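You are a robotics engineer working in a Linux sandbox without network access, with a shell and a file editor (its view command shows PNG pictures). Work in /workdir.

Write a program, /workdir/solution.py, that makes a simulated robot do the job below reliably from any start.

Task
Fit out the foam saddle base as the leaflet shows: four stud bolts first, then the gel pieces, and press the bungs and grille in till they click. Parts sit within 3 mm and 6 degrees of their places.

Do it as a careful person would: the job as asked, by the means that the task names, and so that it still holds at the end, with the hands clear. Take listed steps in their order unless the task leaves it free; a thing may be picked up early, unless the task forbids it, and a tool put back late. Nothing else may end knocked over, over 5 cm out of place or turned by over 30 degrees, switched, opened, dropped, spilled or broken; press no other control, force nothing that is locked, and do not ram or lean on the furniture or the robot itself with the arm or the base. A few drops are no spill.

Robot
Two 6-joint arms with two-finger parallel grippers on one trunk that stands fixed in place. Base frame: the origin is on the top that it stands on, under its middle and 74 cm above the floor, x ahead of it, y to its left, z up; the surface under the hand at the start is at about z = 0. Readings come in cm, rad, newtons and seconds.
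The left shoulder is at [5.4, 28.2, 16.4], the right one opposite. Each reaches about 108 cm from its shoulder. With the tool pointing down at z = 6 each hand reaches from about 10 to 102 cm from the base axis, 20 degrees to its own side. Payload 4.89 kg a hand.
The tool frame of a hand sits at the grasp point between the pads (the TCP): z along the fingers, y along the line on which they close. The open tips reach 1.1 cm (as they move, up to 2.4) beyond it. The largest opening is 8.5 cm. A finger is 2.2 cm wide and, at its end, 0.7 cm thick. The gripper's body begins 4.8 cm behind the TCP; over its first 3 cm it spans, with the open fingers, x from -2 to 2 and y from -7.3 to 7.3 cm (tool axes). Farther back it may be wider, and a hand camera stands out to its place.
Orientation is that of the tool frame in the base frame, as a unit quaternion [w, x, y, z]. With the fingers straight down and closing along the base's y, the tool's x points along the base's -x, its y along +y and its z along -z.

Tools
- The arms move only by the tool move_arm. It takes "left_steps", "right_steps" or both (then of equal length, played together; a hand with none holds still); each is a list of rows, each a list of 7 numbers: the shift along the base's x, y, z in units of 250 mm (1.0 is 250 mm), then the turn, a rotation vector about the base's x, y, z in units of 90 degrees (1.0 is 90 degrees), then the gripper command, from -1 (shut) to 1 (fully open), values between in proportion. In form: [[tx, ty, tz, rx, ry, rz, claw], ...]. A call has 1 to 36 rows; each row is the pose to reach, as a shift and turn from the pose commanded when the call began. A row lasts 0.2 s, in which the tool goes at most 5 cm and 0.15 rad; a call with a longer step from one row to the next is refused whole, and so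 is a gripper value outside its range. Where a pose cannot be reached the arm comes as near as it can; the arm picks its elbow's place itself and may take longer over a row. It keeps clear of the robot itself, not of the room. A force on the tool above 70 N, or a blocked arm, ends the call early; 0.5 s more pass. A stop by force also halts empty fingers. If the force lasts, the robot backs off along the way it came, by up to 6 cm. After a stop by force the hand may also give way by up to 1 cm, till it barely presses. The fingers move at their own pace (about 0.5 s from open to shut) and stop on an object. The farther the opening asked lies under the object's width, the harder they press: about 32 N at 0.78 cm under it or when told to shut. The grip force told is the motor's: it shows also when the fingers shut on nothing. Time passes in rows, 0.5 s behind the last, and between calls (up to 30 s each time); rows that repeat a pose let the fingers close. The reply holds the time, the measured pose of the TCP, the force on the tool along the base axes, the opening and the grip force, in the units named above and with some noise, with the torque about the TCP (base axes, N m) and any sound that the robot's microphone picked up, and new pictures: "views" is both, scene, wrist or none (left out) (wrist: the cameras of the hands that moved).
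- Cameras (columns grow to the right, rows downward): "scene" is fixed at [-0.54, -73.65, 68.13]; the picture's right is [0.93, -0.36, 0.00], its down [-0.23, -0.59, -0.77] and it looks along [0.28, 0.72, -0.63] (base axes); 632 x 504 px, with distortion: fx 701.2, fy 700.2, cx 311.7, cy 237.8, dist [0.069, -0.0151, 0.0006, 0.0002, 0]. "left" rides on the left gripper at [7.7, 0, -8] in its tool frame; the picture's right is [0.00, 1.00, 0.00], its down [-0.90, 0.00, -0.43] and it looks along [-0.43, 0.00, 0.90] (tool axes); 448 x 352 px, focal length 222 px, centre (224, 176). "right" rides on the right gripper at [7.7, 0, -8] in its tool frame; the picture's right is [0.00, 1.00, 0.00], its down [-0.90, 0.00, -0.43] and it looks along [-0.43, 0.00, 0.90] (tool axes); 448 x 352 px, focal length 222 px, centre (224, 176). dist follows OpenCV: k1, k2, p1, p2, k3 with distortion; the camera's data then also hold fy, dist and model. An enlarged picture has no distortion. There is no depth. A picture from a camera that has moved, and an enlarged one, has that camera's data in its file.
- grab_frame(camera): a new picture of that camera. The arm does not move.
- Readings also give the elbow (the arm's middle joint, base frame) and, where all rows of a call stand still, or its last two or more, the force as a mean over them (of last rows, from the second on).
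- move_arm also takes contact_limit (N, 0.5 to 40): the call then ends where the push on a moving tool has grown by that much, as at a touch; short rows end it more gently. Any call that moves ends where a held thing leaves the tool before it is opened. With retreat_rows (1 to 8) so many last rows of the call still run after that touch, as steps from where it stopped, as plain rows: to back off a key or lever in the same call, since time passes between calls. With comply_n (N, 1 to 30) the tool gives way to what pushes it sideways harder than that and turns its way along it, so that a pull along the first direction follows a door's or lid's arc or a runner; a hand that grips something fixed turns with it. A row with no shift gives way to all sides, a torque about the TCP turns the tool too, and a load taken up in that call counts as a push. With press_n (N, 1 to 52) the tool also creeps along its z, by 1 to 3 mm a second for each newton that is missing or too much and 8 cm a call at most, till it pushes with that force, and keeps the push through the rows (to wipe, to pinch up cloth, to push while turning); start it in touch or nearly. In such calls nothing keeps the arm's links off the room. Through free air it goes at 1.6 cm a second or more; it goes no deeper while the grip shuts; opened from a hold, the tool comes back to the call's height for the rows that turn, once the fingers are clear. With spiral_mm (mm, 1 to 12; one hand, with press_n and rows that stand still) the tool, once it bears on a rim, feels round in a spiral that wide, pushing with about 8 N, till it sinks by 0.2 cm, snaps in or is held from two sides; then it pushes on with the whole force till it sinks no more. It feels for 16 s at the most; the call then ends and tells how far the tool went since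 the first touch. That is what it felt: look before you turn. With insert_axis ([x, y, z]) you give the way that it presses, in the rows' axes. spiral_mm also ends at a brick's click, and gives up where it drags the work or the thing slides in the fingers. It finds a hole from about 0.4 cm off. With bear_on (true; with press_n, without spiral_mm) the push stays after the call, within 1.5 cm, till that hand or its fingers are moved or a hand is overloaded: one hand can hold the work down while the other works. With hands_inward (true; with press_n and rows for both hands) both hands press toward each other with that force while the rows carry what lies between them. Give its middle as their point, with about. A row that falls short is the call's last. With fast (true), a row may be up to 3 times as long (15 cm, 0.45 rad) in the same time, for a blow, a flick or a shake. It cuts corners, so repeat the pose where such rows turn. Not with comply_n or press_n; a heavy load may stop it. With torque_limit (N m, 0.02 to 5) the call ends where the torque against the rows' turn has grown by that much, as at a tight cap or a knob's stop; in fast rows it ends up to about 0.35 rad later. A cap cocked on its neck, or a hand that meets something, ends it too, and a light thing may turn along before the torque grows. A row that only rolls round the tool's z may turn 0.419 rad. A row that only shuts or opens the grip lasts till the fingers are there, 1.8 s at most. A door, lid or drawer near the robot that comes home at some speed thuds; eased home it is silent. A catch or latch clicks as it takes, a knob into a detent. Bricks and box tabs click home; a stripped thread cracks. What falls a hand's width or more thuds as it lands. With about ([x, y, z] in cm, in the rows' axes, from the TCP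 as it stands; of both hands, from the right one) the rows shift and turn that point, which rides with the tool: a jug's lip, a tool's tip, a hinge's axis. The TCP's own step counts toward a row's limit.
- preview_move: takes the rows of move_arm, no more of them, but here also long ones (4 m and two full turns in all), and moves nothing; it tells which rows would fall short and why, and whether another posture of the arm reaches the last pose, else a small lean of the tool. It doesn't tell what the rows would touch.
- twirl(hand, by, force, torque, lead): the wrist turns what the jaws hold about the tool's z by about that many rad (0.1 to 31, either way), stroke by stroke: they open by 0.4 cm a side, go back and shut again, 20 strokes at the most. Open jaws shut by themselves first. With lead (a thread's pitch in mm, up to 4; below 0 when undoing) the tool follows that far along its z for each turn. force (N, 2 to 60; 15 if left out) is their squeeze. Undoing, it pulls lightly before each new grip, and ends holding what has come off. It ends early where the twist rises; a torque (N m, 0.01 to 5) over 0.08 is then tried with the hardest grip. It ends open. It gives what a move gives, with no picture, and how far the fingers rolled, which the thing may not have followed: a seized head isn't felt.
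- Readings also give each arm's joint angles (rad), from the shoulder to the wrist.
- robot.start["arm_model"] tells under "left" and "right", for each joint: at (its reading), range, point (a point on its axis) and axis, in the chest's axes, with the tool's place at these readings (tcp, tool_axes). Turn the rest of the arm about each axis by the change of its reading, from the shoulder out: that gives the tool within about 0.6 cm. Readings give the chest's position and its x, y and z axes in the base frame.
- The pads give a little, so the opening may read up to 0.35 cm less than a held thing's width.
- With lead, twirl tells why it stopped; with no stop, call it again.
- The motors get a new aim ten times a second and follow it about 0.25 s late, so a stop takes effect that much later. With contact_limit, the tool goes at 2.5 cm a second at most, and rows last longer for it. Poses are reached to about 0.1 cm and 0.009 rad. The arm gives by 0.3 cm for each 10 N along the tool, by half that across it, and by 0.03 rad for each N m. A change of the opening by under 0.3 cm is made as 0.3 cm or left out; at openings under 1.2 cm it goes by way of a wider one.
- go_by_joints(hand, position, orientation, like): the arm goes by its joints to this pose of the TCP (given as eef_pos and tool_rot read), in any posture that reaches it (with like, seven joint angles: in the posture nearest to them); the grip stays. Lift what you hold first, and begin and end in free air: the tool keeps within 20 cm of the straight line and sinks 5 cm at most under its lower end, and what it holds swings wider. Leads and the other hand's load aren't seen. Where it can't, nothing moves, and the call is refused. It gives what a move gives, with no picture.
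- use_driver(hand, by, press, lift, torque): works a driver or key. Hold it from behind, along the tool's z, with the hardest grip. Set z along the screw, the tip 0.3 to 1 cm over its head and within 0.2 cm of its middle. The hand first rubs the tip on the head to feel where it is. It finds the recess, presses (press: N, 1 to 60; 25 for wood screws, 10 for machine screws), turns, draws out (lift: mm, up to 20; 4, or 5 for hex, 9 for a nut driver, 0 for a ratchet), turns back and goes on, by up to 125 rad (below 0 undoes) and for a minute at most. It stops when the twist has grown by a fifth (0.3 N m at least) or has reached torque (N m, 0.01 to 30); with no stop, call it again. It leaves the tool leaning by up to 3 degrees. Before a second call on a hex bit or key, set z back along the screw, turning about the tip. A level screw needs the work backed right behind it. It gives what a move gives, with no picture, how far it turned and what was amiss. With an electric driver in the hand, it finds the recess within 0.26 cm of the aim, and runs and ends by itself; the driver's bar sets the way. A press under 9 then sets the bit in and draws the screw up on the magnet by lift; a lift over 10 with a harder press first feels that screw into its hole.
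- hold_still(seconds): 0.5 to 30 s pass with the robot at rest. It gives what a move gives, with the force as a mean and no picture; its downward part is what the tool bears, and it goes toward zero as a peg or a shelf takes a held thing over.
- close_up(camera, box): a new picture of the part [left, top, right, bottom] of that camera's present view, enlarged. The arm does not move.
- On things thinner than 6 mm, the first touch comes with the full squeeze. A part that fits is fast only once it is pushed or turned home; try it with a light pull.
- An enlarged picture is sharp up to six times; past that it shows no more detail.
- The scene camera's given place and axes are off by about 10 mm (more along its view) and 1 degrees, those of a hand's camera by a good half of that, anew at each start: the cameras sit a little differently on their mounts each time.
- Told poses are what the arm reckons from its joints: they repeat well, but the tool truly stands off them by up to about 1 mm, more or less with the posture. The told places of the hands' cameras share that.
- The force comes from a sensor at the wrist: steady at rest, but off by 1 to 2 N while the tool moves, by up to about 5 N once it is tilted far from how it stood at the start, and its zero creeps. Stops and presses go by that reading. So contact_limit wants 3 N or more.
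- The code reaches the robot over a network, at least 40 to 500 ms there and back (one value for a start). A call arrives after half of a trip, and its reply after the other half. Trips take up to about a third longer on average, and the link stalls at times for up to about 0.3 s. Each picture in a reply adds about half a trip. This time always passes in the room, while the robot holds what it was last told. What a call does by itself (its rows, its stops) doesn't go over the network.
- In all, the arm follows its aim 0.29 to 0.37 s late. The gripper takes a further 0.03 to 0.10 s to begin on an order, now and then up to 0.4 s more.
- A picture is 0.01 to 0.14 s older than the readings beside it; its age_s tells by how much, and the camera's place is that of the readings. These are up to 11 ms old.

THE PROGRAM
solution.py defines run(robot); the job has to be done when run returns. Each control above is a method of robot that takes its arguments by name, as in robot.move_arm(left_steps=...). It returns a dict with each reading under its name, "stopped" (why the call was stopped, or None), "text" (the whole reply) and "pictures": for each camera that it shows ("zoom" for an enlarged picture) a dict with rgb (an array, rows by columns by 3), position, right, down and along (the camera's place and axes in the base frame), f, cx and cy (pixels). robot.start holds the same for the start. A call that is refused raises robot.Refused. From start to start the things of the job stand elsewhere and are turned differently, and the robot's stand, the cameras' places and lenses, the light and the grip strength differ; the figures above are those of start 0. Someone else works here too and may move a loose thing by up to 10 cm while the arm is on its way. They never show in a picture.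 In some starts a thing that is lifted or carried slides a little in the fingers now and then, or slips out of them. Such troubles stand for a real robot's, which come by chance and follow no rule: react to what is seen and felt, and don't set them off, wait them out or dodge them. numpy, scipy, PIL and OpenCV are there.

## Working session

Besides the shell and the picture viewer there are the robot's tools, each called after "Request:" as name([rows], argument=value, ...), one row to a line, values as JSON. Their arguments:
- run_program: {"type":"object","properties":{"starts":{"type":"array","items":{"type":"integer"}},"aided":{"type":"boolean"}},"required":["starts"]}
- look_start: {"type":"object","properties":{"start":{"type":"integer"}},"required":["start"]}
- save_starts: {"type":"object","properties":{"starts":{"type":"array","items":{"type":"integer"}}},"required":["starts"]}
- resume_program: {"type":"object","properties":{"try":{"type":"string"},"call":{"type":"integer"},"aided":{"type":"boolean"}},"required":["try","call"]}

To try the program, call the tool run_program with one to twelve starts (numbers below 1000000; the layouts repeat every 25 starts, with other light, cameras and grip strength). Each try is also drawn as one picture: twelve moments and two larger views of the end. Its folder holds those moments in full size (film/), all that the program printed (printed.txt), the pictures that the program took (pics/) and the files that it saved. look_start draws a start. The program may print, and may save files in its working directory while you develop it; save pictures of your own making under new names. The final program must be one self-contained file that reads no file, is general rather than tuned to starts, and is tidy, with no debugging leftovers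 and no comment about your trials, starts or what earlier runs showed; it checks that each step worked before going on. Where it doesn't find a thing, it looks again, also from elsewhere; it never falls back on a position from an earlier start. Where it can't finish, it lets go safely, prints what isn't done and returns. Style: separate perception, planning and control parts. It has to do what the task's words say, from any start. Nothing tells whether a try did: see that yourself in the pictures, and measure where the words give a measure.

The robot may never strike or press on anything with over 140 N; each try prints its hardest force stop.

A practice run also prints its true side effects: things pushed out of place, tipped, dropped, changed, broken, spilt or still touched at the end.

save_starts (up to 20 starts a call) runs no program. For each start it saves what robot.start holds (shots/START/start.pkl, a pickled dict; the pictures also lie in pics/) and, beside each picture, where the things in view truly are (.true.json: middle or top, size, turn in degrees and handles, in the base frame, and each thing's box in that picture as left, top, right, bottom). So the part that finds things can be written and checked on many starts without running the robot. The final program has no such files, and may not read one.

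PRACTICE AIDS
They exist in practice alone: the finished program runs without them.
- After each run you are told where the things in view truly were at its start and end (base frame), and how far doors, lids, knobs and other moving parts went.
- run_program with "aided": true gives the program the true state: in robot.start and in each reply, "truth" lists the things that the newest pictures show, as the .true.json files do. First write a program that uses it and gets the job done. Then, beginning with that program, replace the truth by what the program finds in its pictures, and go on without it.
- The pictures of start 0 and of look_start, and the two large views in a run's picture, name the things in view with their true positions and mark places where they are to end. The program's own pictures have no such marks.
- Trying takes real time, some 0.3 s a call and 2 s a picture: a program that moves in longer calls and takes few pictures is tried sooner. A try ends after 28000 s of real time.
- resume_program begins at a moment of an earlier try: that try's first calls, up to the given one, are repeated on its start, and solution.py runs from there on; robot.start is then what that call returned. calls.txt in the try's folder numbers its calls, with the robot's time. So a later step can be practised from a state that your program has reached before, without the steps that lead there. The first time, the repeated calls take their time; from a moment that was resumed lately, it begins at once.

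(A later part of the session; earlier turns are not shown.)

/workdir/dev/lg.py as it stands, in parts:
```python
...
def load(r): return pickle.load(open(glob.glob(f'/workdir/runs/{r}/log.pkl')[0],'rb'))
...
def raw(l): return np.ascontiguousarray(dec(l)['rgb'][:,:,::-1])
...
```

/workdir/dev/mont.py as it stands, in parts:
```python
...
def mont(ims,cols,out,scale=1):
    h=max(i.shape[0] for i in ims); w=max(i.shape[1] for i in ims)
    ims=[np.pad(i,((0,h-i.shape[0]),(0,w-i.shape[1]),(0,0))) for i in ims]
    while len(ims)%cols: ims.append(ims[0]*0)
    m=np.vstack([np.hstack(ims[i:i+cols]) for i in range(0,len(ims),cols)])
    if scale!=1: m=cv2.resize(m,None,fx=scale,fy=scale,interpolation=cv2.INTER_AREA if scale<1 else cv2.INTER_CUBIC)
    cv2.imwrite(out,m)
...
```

```bash
cd /workdir && cat dev/src/30_motion.py dev/src/32_grasps.py dev/src/40_arm.py
```

```text
# ======================================================================================
# Planning
# ======================================================================================

TRAVEL_MARGIN, TRAVEL_HEIGHT = 1.8, 7.0   # the latter clears a standing bolt
BODY_POINTS = np.vstack([box_points(*box, 2.5) for box in BODY_BOXES])
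LINK_POINTS = LINK_RADIUS * unit(box_points((-1, 1), (-1, 1), (-1, 0), 1.0))


def hand_points(opening):
    """Points on the hand in the tool frame, closest together on the finger tips."""
    pitches = np.repeat([0.3, 0.6, 1.2, 2.0], 2)
    return np.vstack([box_points(*box, pitch) for box, pitch in zip(finger_boxes(opening), pitches)]
                     + [BODY_POINTS])


@dataclass
class Posture:
    heading: float      # of the upright plane in which the arm folds
    roll: float         # of the hand; at 0 its camera faces away from the shoulder
    links: np.ndarray   # points on the wrist and the forearm
    strain: float       # grows toward the ends of the arm's range


class Linkage:
    """The kinematics of one arm, with its elbow up."""

    def __init__(self, base):
        self.base, self.inward = base, -np.sign(base[1])

    def posture(self, pose):
        """The arm's posture for a tool pose, or None if that is out of its range."""
        along = pose[:3, 2]
        wrist = pose[:3, 3] - HAND_LENGTH * along - self.base
        distance = norm(wrist[:2])
        if distance < WRIST_OFFSET + 6:
            return None
        heading = bearing(wrist) - self.inward * np.arcsin(WRIST_OFFSET / distance)
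        ahead, across, _ = turn(Z * heading).T
        neck = unit(np.cross(along, across))
        cuff = wrist - WRIST_LENGTH * neck
        out, span = cuff @ ahead, np.hypot(cuff @ ahead, cuff[2])
        roll = np.arctan2(np.cross(neck, pose[:3, 0]) @ along, -neck @ pose[:3, 0])
        if not (16 < span < UPPER_ARM + FOREARM - 1.5 and out > 6
                and abs(roll) < 2.9 and abs(along @ across) < 0.88):
            return None
        rise = np.arctan2(cuff[2], out) + np.arccos(
            (UPPER_ARM ** 2 + span ** 2 - FOREARM ** 2) / (2 * UPPER_ARM * span))
        elbow = UPPER_ARM * (ahead * np.cos(rise) + Z * np.sin(rise))
        chain = [wrist, cuff, ahead * out + Z * cuff[2], elbow]
        spine = self.base + np.vstack([np.linspace(a, b, 5) for a, b in zip(chain, chain[1:])])
        strain = (roll / 2.9) ** 4 + max(24 - span, span - 72, 0) / 8
        return Posture(heading, roll, (spine[:, None] + LINK_POINTS).reshape(-1, 3), strain)

    def swung(self, heading, reach, z):
        """The upright tool pose with the arm swung inward by `heading`."""
        swing = turn(Z * heading * self.inward)
        position = self.base * (1, 1, 0) + swing @ (reach, WRIST_OFFSET * self.inward, z)
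        return frame(swing @ DOWN, position)

    def coordinates(self, pose):
        """A pose as distance, bearing, height, yaw and lean, the yaw wound as the wrist is."""
        lean = turn_between(-Z, pose[:3, 2])
        offset, posture = pose[:3, 3] - self.base, self.posture(pose)
        wound = posture.heading + posture.roll if posture else bearing(offset)
        yaw = wound + wrap(bearing(lean.T @ -pose[:3, 0]) - wound)
        return np.r_[norm(offset[:2]), bearing(offset), pose[2, 3], yaw, turn_vector(lean)]

    def pose_at(self, coordinates):
        distance, angle, z, yaw, *lean = coordinates
        return frame(turn(lean) @ turn(Z * yaw) @ DOWN,
                     self.base * (1, 1, 0) + turn(Z * angle) @ (distance, 0, z))


def strain_at(linkage, pose, terrain):
    """How awkward a pose is for the arm; infinite if it is out of range or a link touches."""
    posture = linkage.posture(pose)
    if posture is None or terrain.clearance(posture.links, TRAVEL_MARGIN) < 1:
        return np.inf
    return posture.strain


def routes(linkage, start, goal, terrain, shape):
    """Ways, as lists of poses, on which the points `shape` of the tool clear the terrain."""
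    first, last = linkage.coordinates(start), linkage.coordinates(goal)
    distance = norm(goal[:2, 3] - start[:2, 3])
    count = int(max(distance / 1.5, norm(last[3:] - first[3:]) / 0.1)) + 2
    arc = [linkage.pose_at(each) for each in np.linspace(first, last, count)]
    line = np.linspace(start[:3, 3], goal[:3, 3], count)
    for extra, bow in product((0, 8, 18), (0, 1, 2)):
        way = [frame(pose[:3, :3], at + bow * (pose[:3, 3] - at)) for pose, at in zip(arc, line)]
        heights = line[:, 2].copy()
        for i, pose in enumerate(way):
            points, posture = place(pose, shape), linkage.posture(pose)
            points = np.vstack([points, posture.links]) if posture else points
            heights[i] += max(TRAVEL_MARGIN - terrain.clearance(points, TRAVEL_MARGIN) + extra,
                              TRAVEL_HEIGHT - points[:, 2].min() + extra, 0)
        for _ in range(10 * count):
            heights[1:-1] = np.maximum(heights[1:-1], (heights[:-2] + heights[2:]) / 2)
        way = [shifted(pose, Z * (z - pose[2, 3])) for pose, z in zip(way, heights)]
        if all(linkage.posture(pose) for pose in way[2:]):
            yield way + [goal]


def paced(way, stride, swing):
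    """Poses along a way, at most stride cm and swing rad apart, easing in and out."""
    steps = np.array([step_between(a, b) for a, b in zip(way, way[1:])])
    lengths = np.maximum(norm(steps[:, :3], axis=1) / stride, norm(steps[:, 3:], axis=1) / swing)
    ends = np.cumsum(lengths + 1e-6)
    rows = np.arange(int(ends[-1]) + 3)
    done = np.cumsum(np.minimum(np.minimum(rows, rows[::-1]) + 1, 3))
    marks = done / done[-1] * ends[-1]
    legs = np.minimum(np.searchsorted(ends, marks), len(steps) - 1)
    return [nudged(way[i], steps[i] * (1 - (ends[i] - mark) / (lengths[i] + 1e-6)))
            for i, mark in zip(legs, marks)]


def camera_views(terrain, target, distance, yaw, tilt):
    """Tool poses that aim the camera at a target: as asked (in degrees), then others."""
    shape = hand_points(FULL_OPENING)
    for swerve, (farther, lower) in product((0, 30, -30, 70, -70), ((0, 0), (8, 10), (18, 20))):
        rotation = (turn(Z * np.radians(yaw + swerve))
                    @ turn(Y * (CAMERA_TILT - np.radians(tilt + lower))) @ DOWN)
        pose = frame(rotation, target - rotation @ place(CAMERA_MOUNT, Z * (distance + farther)))
        if terrain.clearance(place(pose, shape), TRAVEL_MARGIN) > TRAVEL_MARGIN:
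            yield pose


def upright_views(linkage, terrain, target, offsets, yaw):
    """Sets of upright tool poses with the target at these offsets from the tool, best first.

    A set is the better the nearer it is to the given yaw and the less is hidden from it.
    """
    shape, around, ranked = hand_points(FULL_OPENING), target + at_height(disc(1.2), 0), []
    for change in np.radians(range(-180, 180, 20)):
        rotation, poses, cost = turn(Z * (yaw + change)) @ DOWN, [], 0.3 * abs(change)
        for offset in offsets:
            pose = frame(rotation, target - rotation @ offset)
            lift = max(TRAVEL_MARGIN - terrain.clearance(place(pose, shape), TRAVEL_MARGIN), 0)
            poses.append(shifted(pose, Z * lift))
            hidden = terrain.hides(around, (poses[-1] @ CAMERA_MOUNT)[:3, 3]).mean()
            cost += strain_at(linkage, poses[-1], terrain) + 0.1 * lift + 3 * hidden
        if cost < np.inf:
            ranked.append((cost, poses))
    return [poses for _, poses in sorted(ranked, key=lambda entry: entry[0])]


FINGER_GAP = 0.12      # kept between the fingers and what they must not touch
MOST_LEAN = np.radians(58)


@dataclass
class Grasp:
    pose: np.ndarray    # of the tool
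    hold: np.ndarray    # the part's pose in the tool frame
    opening: float      # before the fingers shut
    width: float        # once they have shut
    cost: float


def lean_of(pose):
    return angle_between(pose[:3, 2], -Z)


def backed_off(pose, distance):
    return shifted(pose, -distance * pose[:3, 2])


def room_for_hand(pose, shape, terrain):
    """How far the hand could still sink at a pose; its body keeps a wider berth."""
    points, body = place(pose, shape), shape[:, 2] < -4.5
    return min(terrain.clearance(points[~body], 0.2) - FINGER_GAP,
               terrain.clearance(points[body], 0.8) - 0.8)


def holds(kind, by_the_ends=False):
    """The ways to hold a part: its pose in the tool frame, the width held and a cost."""
    yaws = range(0, 360, 15) if not kind.seatings else (90, 270) if by_the_ends else (0, 180)
    width = kind.length if by_the_ends else kind.width
    slides = (0, 0.55, -0.55) + ((1.2, -1.2) if kind.seatings == 2 and not by_the_ends else ())
    for yaw, lean, slide in product(yaws, (0, 12, -12, 25, -25, 36, -36, 46, -46, 56, -56), slides):
        rotation = turn(Y * np.radians(lean)) @ DOWN @ turn(Z * np.radians(yaw))
        contact = np.array([slide, 0, tip_reach(width) - 0.55])
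        yield (frame(rotation, contact - rotation @ kind.grip), width,
               2 * np.radians(lean) ** 2 + 0.6 * abs(slide))


def grasps(linkage, part, terrain, options):
    """The grasps of a part for which the hand has room, best first."""
    ranked = []
    for hold, width, cost in options:
        pose = part.pose @ inv(hold)
        if lean_of(pose) < MOST_LEAN:
            cost += lean_of(pose) ** 2 + strain_at(linkage, pose, terrain)
            ranked += [Grasp(pose, hold, min(width + spare, FULL_OPENING), width, cost + extra)
                       for spare, extra in ((1.8, 0), (0.7, 0.6)) if cost < np.inf]
    for grasp in sorted(ranked, key=lambda grasp: grasp.cost):
        wide, shut = hand_points(grasp.opening), hand_points(grasp.width)
        if room_for_hand(grasp.pose, shut, terrain) > 0 and all(
                room_for_hand(backed_off(grasp.pose, back), wide, terrain) > 0 for back in (0, 2, 4)):
            yield grasp


def turns_about_z(count):
    return [flat(0, 0, 0, yaw) for yaw in np.arange(count) * 2 * np.pi / count]


def placements(linkage, seat, hold, terrain):
    """The seated poses, in the saddle frame, to which a held part can be brought, best first."""
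    shape, ranked = hand_points(seat.kind.width + RELEASE), []
    for way_round in turns_about_z(seat.kind.seatings or 24):
        pose = terrain.saddle @ seat.pose @ way_round @ inv(hold)
        short = max(-room_for_hand(pose, shape, terrain), 0)
        cost = strain_at(linkage, shifted(pose, Z * short), terrain)
        if short < seat.kind.guided and cost < np.inf:
            facing_middle = -pose[:3, 0] @ unit(terrain.saddle[:3, 3] - pose[:3, 3])
            ranked.append((cost + short - 0.3 * facing_middle, seat.pose @ way_round))
    return [goal for _, goal in sorted(ranked, key=lambda entry: entry[0])]


def press_poses(linkage, seat, terrain):
    """Tool poses with the shut finger tips on top of a seated part, best first."""
    touch = frame(DOWN, Z * (seat.kind.height + tip_reach(0)) + X * seat.kind.grip[0])
    poses = [terrain.saddle @ seat.pose @ way_round @ touch
             for way_round in turns_about_z(2 if seat.kind.seatings else 12)]
    free = [pose for pose in poses if terrain.clearance(place(pose, BODY_POINTS), 0.8) > 0.8]
    return sorted(free, key=lambda pose: strain_at(linkage, pose, terrain))


# ======================================================================================
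# Control
# ======================================================================================

class Trouble(Exception):
    """A step did not work out."""


class Arm:
    """One arm with its gripper and its camera."""

    def __init__(self, robot, name):
        self.robot, self.name, self.reply = robot, name, robot.start
        chest = frame(np.transpose(robot.start["chest axes"]), robot.start["chest position"])
        self.linkage = Linkage(place(chest, robot.start["arm_model"][name]["point"][0]))
        self.aim, self.opening = self.pose, FULL_OPENING
        self.load = np.empty((0, 3))    # points of the held part, in the tool frame
        self.lens = Picture(robot.start["pictures"][name], Camera(CAMERA_MOUNT), self.width)
        self.camera = Camera(inv(self.pose) @ self.lens.told)

    def reading(self, what):
        return np.array(self.reply[f"{self.name}_{what}"], float)

    @property
    def pose(self):
        rotation = Rotation.from_quat(np.roll(self.reading("tool_rot"), -1))
        return frame(rotation.as_matrix(), self.reading("eef_pos"))

    @property
    def width(self):
        return float(self.reading("width"))

    @property
    def force(self):
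        steady = f"{self.name}_mean force" in self.reply
        return self.reading("mean force" if steady else "wrist_force")

    def rows(self, poses):
        claw, rows, last = np.clip(2 * self.opening / FULL_OPENING - 1, -1, 1), [], np.zeros(3)
        for pose in poses:
            short = turn_vector(pose[:3, :3] @ self.aim[:3, :3].T)
            last = min(short, short - 2 * np.pi * unit(short), key=lambda way: norm(way - last))
            shift = pose[:3, 3] - self.aim[:3, 3]
            rows.append(np.r_[shift / 25, last / (np.pi / 2), claw].tolist())
        return {f"{self.name}_steps": rows}

    def can_follow(self, way):
        picks = np.unique(np.linspace(0, len(way) - 1, 36).round().astype(int))
        try:
            reply = self.robot.preview_move(**self.rows([way[i] for i in picks]))
        except self.robot.Refused:
            return False
        return "every row is in reach" in reply["text"]

    def play(self, poses, **options):
        """Go through these poses, one a row.  Tells whether the arm got to the end."""
        for rows in np.array_split(poses, -(-len(poses) // 24)):
            self.reply = self.robot.move_arm(**self.rows(rows), **options)
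            self.aim = rows[-1]
            if self.reply["stopped"] or "out of reach" in self.reply["text"]:
                self.aim = self.pose
                return False
        return True

    def follow(self, way, stride=3.5, settle=3, **options):
        return self.play(paced([self.aim] + way, stride, 0.12) + way[-1:] * settle, **options)

    def travel(self, way, stride=3.5):
        """Follow a way through free air, and bring the aim in step with where that ends."""
        if not self.follow(way, stride):
            raise Trouble(f"the {self.name} arm: {self.reply['stopped'] or 'out of reach'}")
        drift = step_between(self.aim, self.pose)
        small = norm(drift[:3]) < 0.12 and norm(drift[3:]) < 0.006
        self.aim = nudged(self.aim, drift * (0.3 if small else 1))

    def route(self, goal, terrain, then=()):
        """A way to the goal after which the arm can go on through `then`, or None."""
        shape = np.vstack([hand_points(self.width), hand_points(self.opening), self.load])
        for way in routes(self.linkage, self.aim, goal, terrain, shape):
            if self.can_follow(way + list(then)):
                return way
        return None

    def go(self, goals, terrain):
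        """Go to the first of these poses to which there is a free way."""
        for goal in goals:
            way = strain_at(self.linkage, goal, terrain) < np.inf and self.route(goal, terrain)
            if way:
                return self.travel(way)
        raise Trouble(f"the {self.name} arm has no free way")

    def set_opening(self, opening):
        self.opening = opening
        return self.play([self.aim] * 4)

    def look(self, target, size):
        """An enlarged picture that takes in `size` cm around a target."""
        lens, camera = self.lens, self.pose @ self.camera.mount @ self.camera.eye
        depth = max((target - camera[:3, 3]) @ camera[:3, 2], 1)
        half = lens.size / 2 * np.clip(size * lens.focal / depth / lens.size[1], 0.17, 1)
        middle = np.clip(lens.project(target, camera), half, lens.size - half)
        box = np.r_[np.ceil(middle - half), np.floor(middle + half)].astype(int).tolist()
        reply = self.robot.close_up(camera=self.name, box=box)
        return Picture(reply["pictures"]["zoom"], self.camera, self.width)
```

```bash
cd /workdir && cat dev/spy.py dev/tail_a.py dev/tail_b.py dev/lg.py dev/t2.py dev/mont.py
```

```text
import pickle, time
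np.set_printoptions(precision=2,suppress=True,linewidth=170)
NM={'stud bolt':BOLT,'large gel pad':PAD,'slim gel strip':STRIP,'orange bung':BUNG,'vent grille':GRILLE}
LOG=[]; TR={}
class Spy:
    def __init__(s,r): s.r=r; s.start=r.start; s.Refused=r.Refused; s.t=0
    def __getattr__(s,n):
        def f(**k):
            r=getattr(s.r,n)(**k); s.last=r; s.t=r.get('time_s',s.t)
            for t in r.get('truth') or []: TR[(t['name'],tuple(t['centre']))]=t
            return r
        return f
_look=Arm.look
def look(a,target,size,tag=None,**k):
    import sys
    p=_look(a,target,size); d=dict(a.robot.last['pictures']['zoom']); d['png']=cv2.imencode('.png',d.pop('rgb'))[1]; p.index=len(LOG)
    LOG.append(dict(tag=tag or sys._getframe(1).f_code.co_name,data=d,eye=a.camera.eye,mount=a.camera.mount,gain=a.camera.gain,width=a.width,hand=a.name,target=target,t=a.robot.t,truth=a.robot.last.get('truth'),**k)); return p
Arm.look=look
import pickle
np.set_printoptions(precision=3,suppress=True,linewidth=170)
NM={'stud bolt':BOLT,'large gel pad':PAD,'slim gel strip':STRIP,'orange bung':BUNG,'vent grille':GRILLE}
LOG=[]; TR={}
class Spy:
    def __init__(s,r): s.r=r; s.start=r.start; s.Refused=r.Refused
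    def __getattr__(s,n):
        def f(**k):
            r=getattr(s.r,n)(**k); s.last=r
            for t in r.get('truth') or []: TR[(t['name'],tuple(t['centre']))]=t
            if n=='preview_move' and 'every row' not in r['text']: print('PV',r['text'][:200])
            return r
        return f
def look(a,target,size,tag,**k):
    p=a.look(target,size); LOG.append(dict(tag=tag,data=a.robot.last['pictures']['zoom'],eye=a.eye,mount=a.mount,width=a.width,hand=a.name,truth=a.robot.last.get('truth'),**k)); return p
def st(a,msg):
    extra=[l for l in a.reply['text'].split('\n') if not l.startswith(('left','right','chest','time'))]
    print(msg,'t',a.reply['time_s'],'off',(a.pose-a.aim)[:3,3].round(2),'F',a.force.round(1),'w',a.width,a.reading('gripper_force'),[e[:90] for e in extra])
def run(robot):
    try: run2(Spy(robot))
    finally: pickle.dump(LOG,open('log.pkl','wb'))
def run2(robot):
    arms={n:Arm(robot,n) for n in('left','right')}
    ter=Terrain(flat(30,0,7.5))
    def park(a): a.go(a.linkage.swung(np.radians(-80),44,32),ter,0)
    for a in arms.values(): a.follow([shifted(a.aim,Z*max(34-a.aim[2,3],0))],settle=0)
    park(arms['left']); S={}
    for n in('right','left'):
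        a=arms[n]; s=a.linkage.inward
        a.go(frame(turn(Z*s*.5)@turn(Y*.3)@DOWN,(30,0,40)),ter)
        sad=find_saddle(look(a,np.array([30,0,0.]),200,'over')); ter=Terrain(sad); P=[]
        for yaw,tilt,d in [(-50,25,27),(20,0,25),(20,40,27),(110,20,27),(20,25,17)]:
            a.go(camera_view(sad[:3,3],d,np.radians(yaw*s),np.radians(tilt)),ter); P.append(look(a,sad[:3,3],22,'cal'))
        a.eye,S[n]=calibrate(P,sad); print(n,S[n][:3,3],a.eye[:3,3])
        if n=='right': park(a)
    cur=arms['left']; done=[]
    T=[t for t in TR.values() if t['name'] in NM]
    parts=[Part(NM[t['name']],about_middle(NM[t['name']],turn(Z*np.radians(t['yaw']+90)),np.array(t['centre']))) for t in T if t['tilt']<3]
    for seat in [SEATS[i] for i in (0,5,7,8,10)]:
        k=seat.kind; a=arms['right' if k.colour=='blue' else 'left']; o=arms['left' if k.colour=='blue' else 'right']
        if a is not cur: park(cur); cur=a
        part=max([p for p in parts if p.kind is k],key=lambda p:norm(p.middle-a.linkage.base)); parts.remove(part)
        ter=Terrain(S[a.name],parts+done); print('==',seat.name,part.middle)
        g=next(grasps(a.linkage,part,ter,holds(k))); P=[]; a.opening=8.5
        for v in upright_views(a.linkage,ter,part.middle,[(6,3,10),(-1.5,0,9)],bearing(-g.pose[:3,0]))[0]:
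            a.go(v,ter); P.append(look(a,part.middle,max(k.length,k.height)+2,'close',pose=part.pose,kind=k.name,saddle=ter.saddle))
        tr=Tracker(k,P,ter); f=max([tr.fit(part.pose@flat(0,0,0,w),np.array([1,1,.001,1e-4,1e-4,.5]),(.3,.2)) for w in(0,np.pi)],key=lambda p:p.quality)
        print('fit',f.middle-part.middle,f.quality)
        g=next(g for g in grasps(a.linkage,f,ter,holds(k)) if placements(a.linkage,seat,g.hold,ter))
        a.opening=g.opening; a.go(backed_off(g.pose,3),ter,0); a.follow([g.pose],.5,contact_limit=8); st(a,'down')
        a.set_opening(0); st(a,'grip')
        hold=g.hold; a.load=place(hold,k.corners)
        if k is not BOLT:
            s=a.linkage.inward
            a.go(frame(DOWN,(33,S[a.name][1,3]-8*s,24)),ter); m=k.middle(a.pose@hold)
            look(a,m,max(k.length,k.height)+1,'held',hold=hold,kind=k.name)
            o.opening=8.5; o.go(camera_view(m,29,-s*np.pi/2,np.radians(86)),ter)
            for yaw in(0,s*np.pi/2):
                a.follow([frame(turn(Z*yaw)@DOWN,a.aim[:3,3])]); look(o,k.middle(a.pose@hold),max(k.length*.8,k.height)+1,'side',pose=a.pose@hold,kind=k.name,tool=a.pose)
            park(o)
        goal=placements(a.linkage,seat,hold,ter)[0]; depth=-seat.pose[2,3]
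        a.go(shifted(ter.saddle@goal@inv(hold),Z*(depth+3)),ter); st(a,'hover')
        p=look(a,k.middle(a.pose@hold),max(k.length,k.height)+1,'held',hold=hold,kind=k.name)
        f=fit_held(p,k,hold,[.1,.1,.002,.01 if k is BOLT else .001,.005 if k is BOLT else .001,.02],(.15,)); print('held',step_between(hold,inv(p.tool)@f.pose),f.quality)
        p2=look(a,(ter.saddle@seat.pose)[:3,3]+Z*depth,14,'hover',saddle=ter.saddle,pose=f.pose,kind=k.name)
        sad,q=fit_saddle(p2,ter.saddle,(6,4,2),np.array([.3,.3,.05,1e-4,1e-4,.01]),f.solids); print('saddle',step_between(ter.saddle,sad),q)
        tgt=sad@goal@inv(f.pose)@p.tool
        short=max(-room_for_hand(tgt,hand_points(k.width+RELEASE),ter),0)
        a.follow([shifted(tgt,Z*(depth+.3))],1); st(a,'above')
        a.follow([shifted(tgt,Z*short)],.2,contact_limit=6); st(a,'in %.2f'%short)
        a.set_opening(k.width+RELEASE); st(a,'rel'); a.load=np.empty((0,3))
        a.follow([shifted(a.aim,Z*5)],1.5); a.set_opening(8.5)
        home=sad@goal; top=place(home,Z*k.height)
        def chk(tag):
            look(a,top,k.length+2,tag,pose=home,kind=k.name,saddle=sad)
            print(tag,[(np.round(np.array(t['centre'])-k.middle(home),2),t['tilt']) for t in robot.last['truth'] if NM.get(t['name']) is k])
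        chk('released')
        if k is not BOLT:
            pp=press_poses(a.linkage,seat,ter)[0]; a.opening=0; a.go(backed_off(pp,2.5),ter); st(a,'prepress')
            a.follow([backed_off(pp,-.2)],.2,contact_limit=4); st(a,'touch %.2f'%(a.pose[2,3]-pp[2,3]))
            for F in(10,20,30):
                a.play([a.aim]*6,press_n=F); st(a,'press %.2f'%(a.pose[2,3]-pp[2,3])); a.aim=a.pose
            a.follow([backed_off(pp,5)],1.5); st(a,'up'); a.set_opening(8.5); chk('pressed')
        done.append(Part(k,home))
def run(robot):
    try: run2(Spy(robot))
    finally: pickle.dump(LOG,open('log.pkl','wb'))
def run2(robot):
    arms={n:Arm(robot,n) for n in('left','right')}
    ter=Terrain.unseen()
    def park(a): a.go([a.linkage.swung(np.radians(-80),44,32)],ter)
    park(arms['left'])
    for n in('right','left'):
        a=arms[n]; s=a.linkage.inward
        a.go(camera_views(ter,np.array([30,2,SADDLE_TOP]),42,30*s,8),ter)
        sad=find_saddle(look(a,np.array([30,2,0.]),200,'over')); ter=Terrain(sad); P=[]
        for yaw,tilt,d in [(-50,25,27),(20,0,25),(20,40,27),(110,20,27),(60,15,42)]:
            a.go(camera_views(ter,sad[:3,3],d,yaw*s,tilt),ter); P.append(look(a,sad[:3,3],22,'cal'))
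        a.eye,sad=calibrate(P,sad); ter=Terrain(sad)
        for x,y in[(10,15),(10,35),(-6,35),(-6,15),(-22,15),(-22,35)]:
            q=place(sad,(x,y*s,-6))
            try: a.go(camera_views(ter,q,34,(70 if x>-10 else 110)*s,20 if y>20 else 5),ter); look(a,q,27,'survey',saddle=sad)
            except Trouble as e: print(x,y,e)
        for t in list(TR.values()):
            if t['name'] in NM and (t['centre'][1]-sad[1,3])*s>0:
                k=NM[t['name']]; m=np.array(t['centre'])
                for V in upright_views(a.linkage,ter,m,[(6,3,10),(-1.5,0,9)],s*np.random.uniform(0,2))[:8]:
                    if a.route(V[0],ter,V[1:]):
                        for v in V: a.go([v],ter); look(a,m,max(k.length,k.height)+3,'close',thing=t,saddle=sad)
                        break
                else: print('no view',t['name'],m)
        park(a)
import sys;sys.path[:0]=['/workdir','/workdir/dev']
from solution import *
from mont import mont
import pickle,time,glob
np.set_printoptions(precision=3,suppress=True,linewidth=170)
KN={k.name:k for k in KINDS}
def load(r): return pickle.load(open(glob.glob(f'/workdir/runs/{r}/log.pkl')[0],'rb'))
def dec(l):
    return l['data'] if 'rgb' in l['data'] else dict(l['data'],rgb=cv2.imdecode(l['data']['png'],1))
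def pic(l):
    c=Camera(l['mount']); c.eye=l['eye']; c.gain=l.get('gain',c.gain); return Picture(dec(l),c,l['width'])
def raw(l): return np.ascontiguousarray(dec(l)['rgb'][:,:,::-1])
def draw(p,parts,im=None,col=(0,0,255)):
    im=p.rgb[:,:,::-1].astype(np.uint8).copy() if im is None else im
    for q in parts:
        for u in silhouette(p,q.kind.solids,q.pose,.1)[1]: cv2.circle(im,tuple(np.clip(u,-99,999).round().astype(int)),0,col,-1)
    return im
def crops(tr,part,size=300):
    ims=[]
    for e in tr.edges(part.pose,.05,tr.plain):
        p=e.picture; c=p.project(part.middle); r=(max(part.kind.length,part.kind.height)/2+.7)*p.scale(part.middle); k=size/2/r
        if not e.sought: continue
        im=cv2.warpAffine(p.rgb[:,:,::-1].astype(np.uint8),np.array([[k,0,size/2-k*c[0]],[0,k,size/2-k*c[1]]]),(size,size),flags=cv2.INTER_CUBIC)
        for u in silhouette(p,part.kind.solids,part.pose)[1]: cv2.circle(im,tuple(((u-c)*k+size/2).round().astype(int)),0,(0,0,255),-1)
        for u in e.pixels: cv2.circle(im,tuple(((u-c)*k+size/2).round().astype(int)),1,(0,255,0),-1)
        cv2.putText(im,'%.2f'%agreement(part.pose,[e],.6+.008*p.scale(part.middle)),(3,14),0,.5,(0,255,255)); ims.append(im)
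    return ims
NM={'stud bolt':BOLT,'large gel pad':PAD,'slim gel strip':STRIP,'orange bung':BUNG,'vent grille':GRILLE}
from lg import *
from multiprocessing import Pool
cv2.setNumThreads(1)
def desc(q,T):
    t=min([t for t in T if NM.get(t['name']) is q.kind],key=lambda t:norm(q.middle-t['centre']),default=None)
    tilt=np.degrees(np.arccos(q.pose[2,2].clip(-1,1)))
    if not(t and norm(q.middle-t['centre'])<2): return '%s FALSE%s %.0f q%.2f'%(q.kind.name[-4:],q.middle.round(),tilt,q.quality)
    e=norm(q.middle-t['centre']); s='%s q%.2f'%(q.kind.name[-4:],q.quality)
    if e>LIM[0] or abs(tilt-t['tilt'])>LIM[1]: s+='(e%.2f t%.0f/%d)'%(e,tilt,t['tilt'])
    return s
def close(r):
    ls=[l for l in load(r) if l['tag']=='close']; out=[]; t=time.time()
    for a,b in zip(ls[::2],ls[1::2]):
        th=a['thing']; F=find_parts(NM[th['name']],[pic(a),pic(b)],Terrain(a['saddle']),lambda p:norm((p-th['centre'])[:2])<3,1,.3)
        out+=[desc(q,[th])+(' s%.2f'%q.score if hasattr(q,'score') else '') for q in F] or ['MISS '+th['name'][-4:]+str(th['centre'])]
    return r+' %.0fs '%(time.time()-t)+', '.join(out)
def survey(r):
    L=load(r); out=[]; t=time.time(); T=[t for l in L for t in l['truth']]
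    ls=[l for l in L if l['tag']=='survey']; P=[pic(l) for l in ls]; ter=Terrain(ls[0]['saddle'],[prism(lambda r:disc(r)+c,[(24,r)]) for c,r in(((6,42),8.5),((6,-42),8.5),((1,0),7))])
    for k in (BOLT,GRILLE):
        n=sum(x.kind is k for x in SEATS); F=find_parts(k,P,ter,ter.in_work_area,n+EXTRA,.15)
        out+=[desc(q,T)+(' s%.2f'%q.score if hasattr(q,'score') else '') for q in F]+['MISS '+k.name]*(n-len(F))
    return r+' %.0fs '%(time.time()-t)+', '.join(out)
LIM=(.22,2.5) if sys.argv[1]=='close' else (.6,200); EXTRA=len(sys.argv)>2
if __name__=='__main__':
    for s in Pool(2).map(globals()[sys.argv[1]],['011_start%d'%s for s in(1,5,7,13,17,23,43,59)]): print(s)
import sys,cv2,numpy as np,os
def mont(ims,cols,out,scale=1):
    h=max(i.shape[0] for i in ims); w=max(i.shape[1] for i in ims)
    ims=[np.pad(i,((0,h-i.shape[0]),(0,w-i.shape[1]),(0,0))) for i in ims]
    while len(ims)%cols: ims.append(ims[0]*0)
    m=np.vstack([np.hstack(ims[i:i+cols]) for i in range(0,len(ims),cols)])
    if scale!=1: m=cv2.resize(m,None,fx=scale,fy=scale,interpolation=cv2.INTER_AREA if scale<1 else cv2.INTER_CUBIC)
    cv2.imwrite(out,m)
if __name__=='__main__':
    out,cols,scale=sys.argv[1],int(sys.argv[2]),float(sys.argv[3]); ims=[]
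    for f in sys.argv[4:]:
        i=cv2.imread(f); cv2.putText(i,os.path.basename(f)[:-4],(4,16),0,.55,(0,0,255),2); ims.append(i)
    mont(ims,cols,out,scale)
```

View /workdir/start0/pics/000_scene.png

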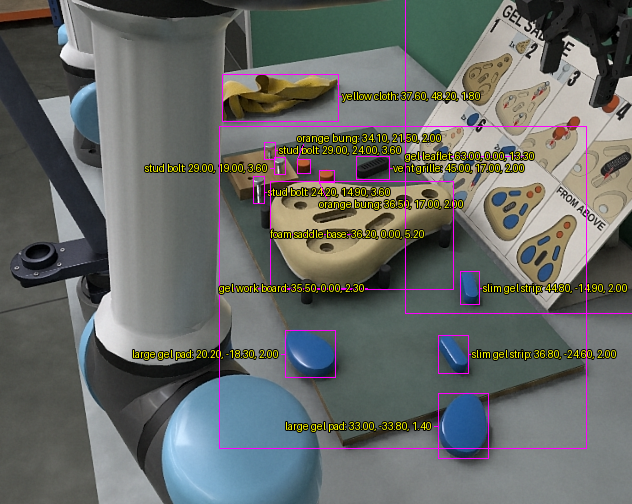

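```bash
cd /workdir && ls shots | head -50 | tr '\n' ' '; ls shots/0 shots/0/pics; python3 - <<'E'
import json,glob,numpy as np
for s in range(25):
    T={}
    for f in glob.glob(f'shots/{s}/pics/*.true.json'):
        d=json.load(open(f))
        L=d if isinstance(d,list) else d.get('things',d)
        for t in L: T[(t['name'],tuple(t.get('centre') or t.get('top') or ()))]=t
    sad=[t for t in T.values() if t['name']=='foam saddle base']
    o=[(t['name'],t.get('centre'),t.get('size')) for t in T.values() if t['name'] not in('stud bolt','large gel pad','slim gel strip','orange bung','vent grille','foam saddle base','gel work board','gel leaflet')]
    print(s,sad[0]['centre'],sad[0]['yaw'],o)
E
nproc
```

```text
0 1 10 11 12 13 14 15 16 17 18 19 2 20 21 22 23 24 3 4 5 6 7 8 9 shots/0:
pics
start.pkl

shots/0/pics:
000_left.json
000_left.png
000_left.true.json
000_right.json
000_right.png
000_right.true.json
000_scene.json
000_scene.png
000_scene.true.json
0 [36.2, 0.0, 5.2] -90.0 [('yellow cloth', [37.6, 48.2, 1.8], None)]
1 [26.2, 5.0, 5.2] -90.0 []
2 [31.2, 5.0, 5.2] -90.0 [('yellow cloth', [32.6, 53.2, 1.8], None)]
3 [36.2, 0.0, 5.2] -90.0 [('yellow cloth', [37.6, 48.2, 1.8], None)]
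4 [36.2, 0.0, 5.2] -90.0 [('yellow cloth', [37.6, 48.2, 1.8], None)]
5 [31.2, -5.0, 5.2] -90.0 []
6 [36.2, -5.0, 5.2] -90.0 [('yellow cloth', [37.6, 43.2, 1.8], None)]
7 [31.2, 0.0, 5.2] -90.0 [('yellow cloth', [32.6, 48.2, 1.8], None)]
8 [36.2, 0.0, 5.2] -90.0 [('yellow cloth', [37.6, 48.2, 1.8], None)]
9 [36.2, 0.0, 5.2] -90.0 [('yellow cloth', [37.6, 48.2, 1.8], None)]
10 [36.2, 0.0, 5.2] -90.0 [('yellow cloth', [37.6, 48.2, 1.8], None)]
11 [36.2, 0.0, 5.2] -90.0 [('yellow cloth', [37.6, 48.2, 1.8], None)]
12 [36.2, 10.0, 5.2] -90.0 [('yellow cloth', [37.6, 58.2, 1.8], None)]
13 [36.2, 0.0, 5.2] -90.0 [('yellow cloth', [37.6, 48.2, 1.8], None)]
14 [36.2, 5.0, 5.2] -90.0 [('yellow cloth', [37.6, 53.2, 1.8], None)]
15 [36.2, 0.0, 5.2] -90.0 [('yellow cloth', [37.6, 48.2, 1.8], None)]
16 [36.2, 0.0, 5.2] -90.0 [('yellow cloth', [37.6, 48.2, 1.8], None)]
17 [36.2, 0.0, 5.2] -90.0 [('yellow cloth', [37.6, 48.2, 1.8], None)]
2Traceback (most recent call last):
  File "<stdin>", line 10, in <module>
IndexError: list index out of range
```

```bash
cd /workdir && cut -c1-170 runs/010_start11/printed.txt | head -16; python3 - <<'E'
import sys; sys.path.insert(0,'dev')
from lg import *
ims=[]
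for r in('010_start11','010_start6','009_start11'):
    L=load(r); ims+=[raw(l) for l in L if l['tag'] in('released','hover','held') and l['kind']=='stud bolt']
mont(ims,3,'/tmp/a.png',.8)
E
```

```text
right [34.962  0.042  7.5  ] [-0.174  0.114 -1.161]
left [35.057  0.045  7.5  ] [-0.223  0.285  0.101]
== right stud bolt [29.  19.   3.6]
fit [ 0.114  0.046 -0.   ] 0.5847953216374269
down t 79.1 off [-0.04 -0.04 -0.01] F [-0.1  0.3  0.4] w 3.63 0.2 []
grip t 80.8 off [-0.04 -0.04  0.  ] F [-0.2  0.4  0.8] w 1.77 31.4 []
hover t 84.3 off [-0.03 -0.01 -0.03] F [-0.4  0.5  0. ] w 1.77 31.5 []
held [ 0.019  0.042  0.     0.01  -0.006  0.007] 0.679324894514768
saddle [ 0.017 -0.015  0.002 -0.    -0.    -0.   ] 1.0
above t 86.7 off [-0.02  0.   -0.  ] F [-0.5  0.3  0.5] w 1.77 31.8 []
in 1.21 t 94.0 off [-0.04 -0.03  0.02] F [-0.2  0.4  0.4] w 1.77 31.5 []
rel t 95.7 off [-0.04 -0.03  0.05] F [-0.2  0.4  1.4] w 2.6 0.2 []
released [(array([-3.87, 24.17, -0.35]), 0), (array([-3.87, 29.17, -0.35]), 0), (array([-0.17, -0.03,  0.05]), 0), (array([ 1.13, 29.17, -0.35]), 0)]
== right large gel pad [ 25.5 -17.    2. ]
fit [0.055 0.052 0.   ] 0.8333333333333334
down t 120.6 off [-0.01  0.01  0.  ] F [-0.1  0.2  0.2] w 6.79 0.0 []
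```

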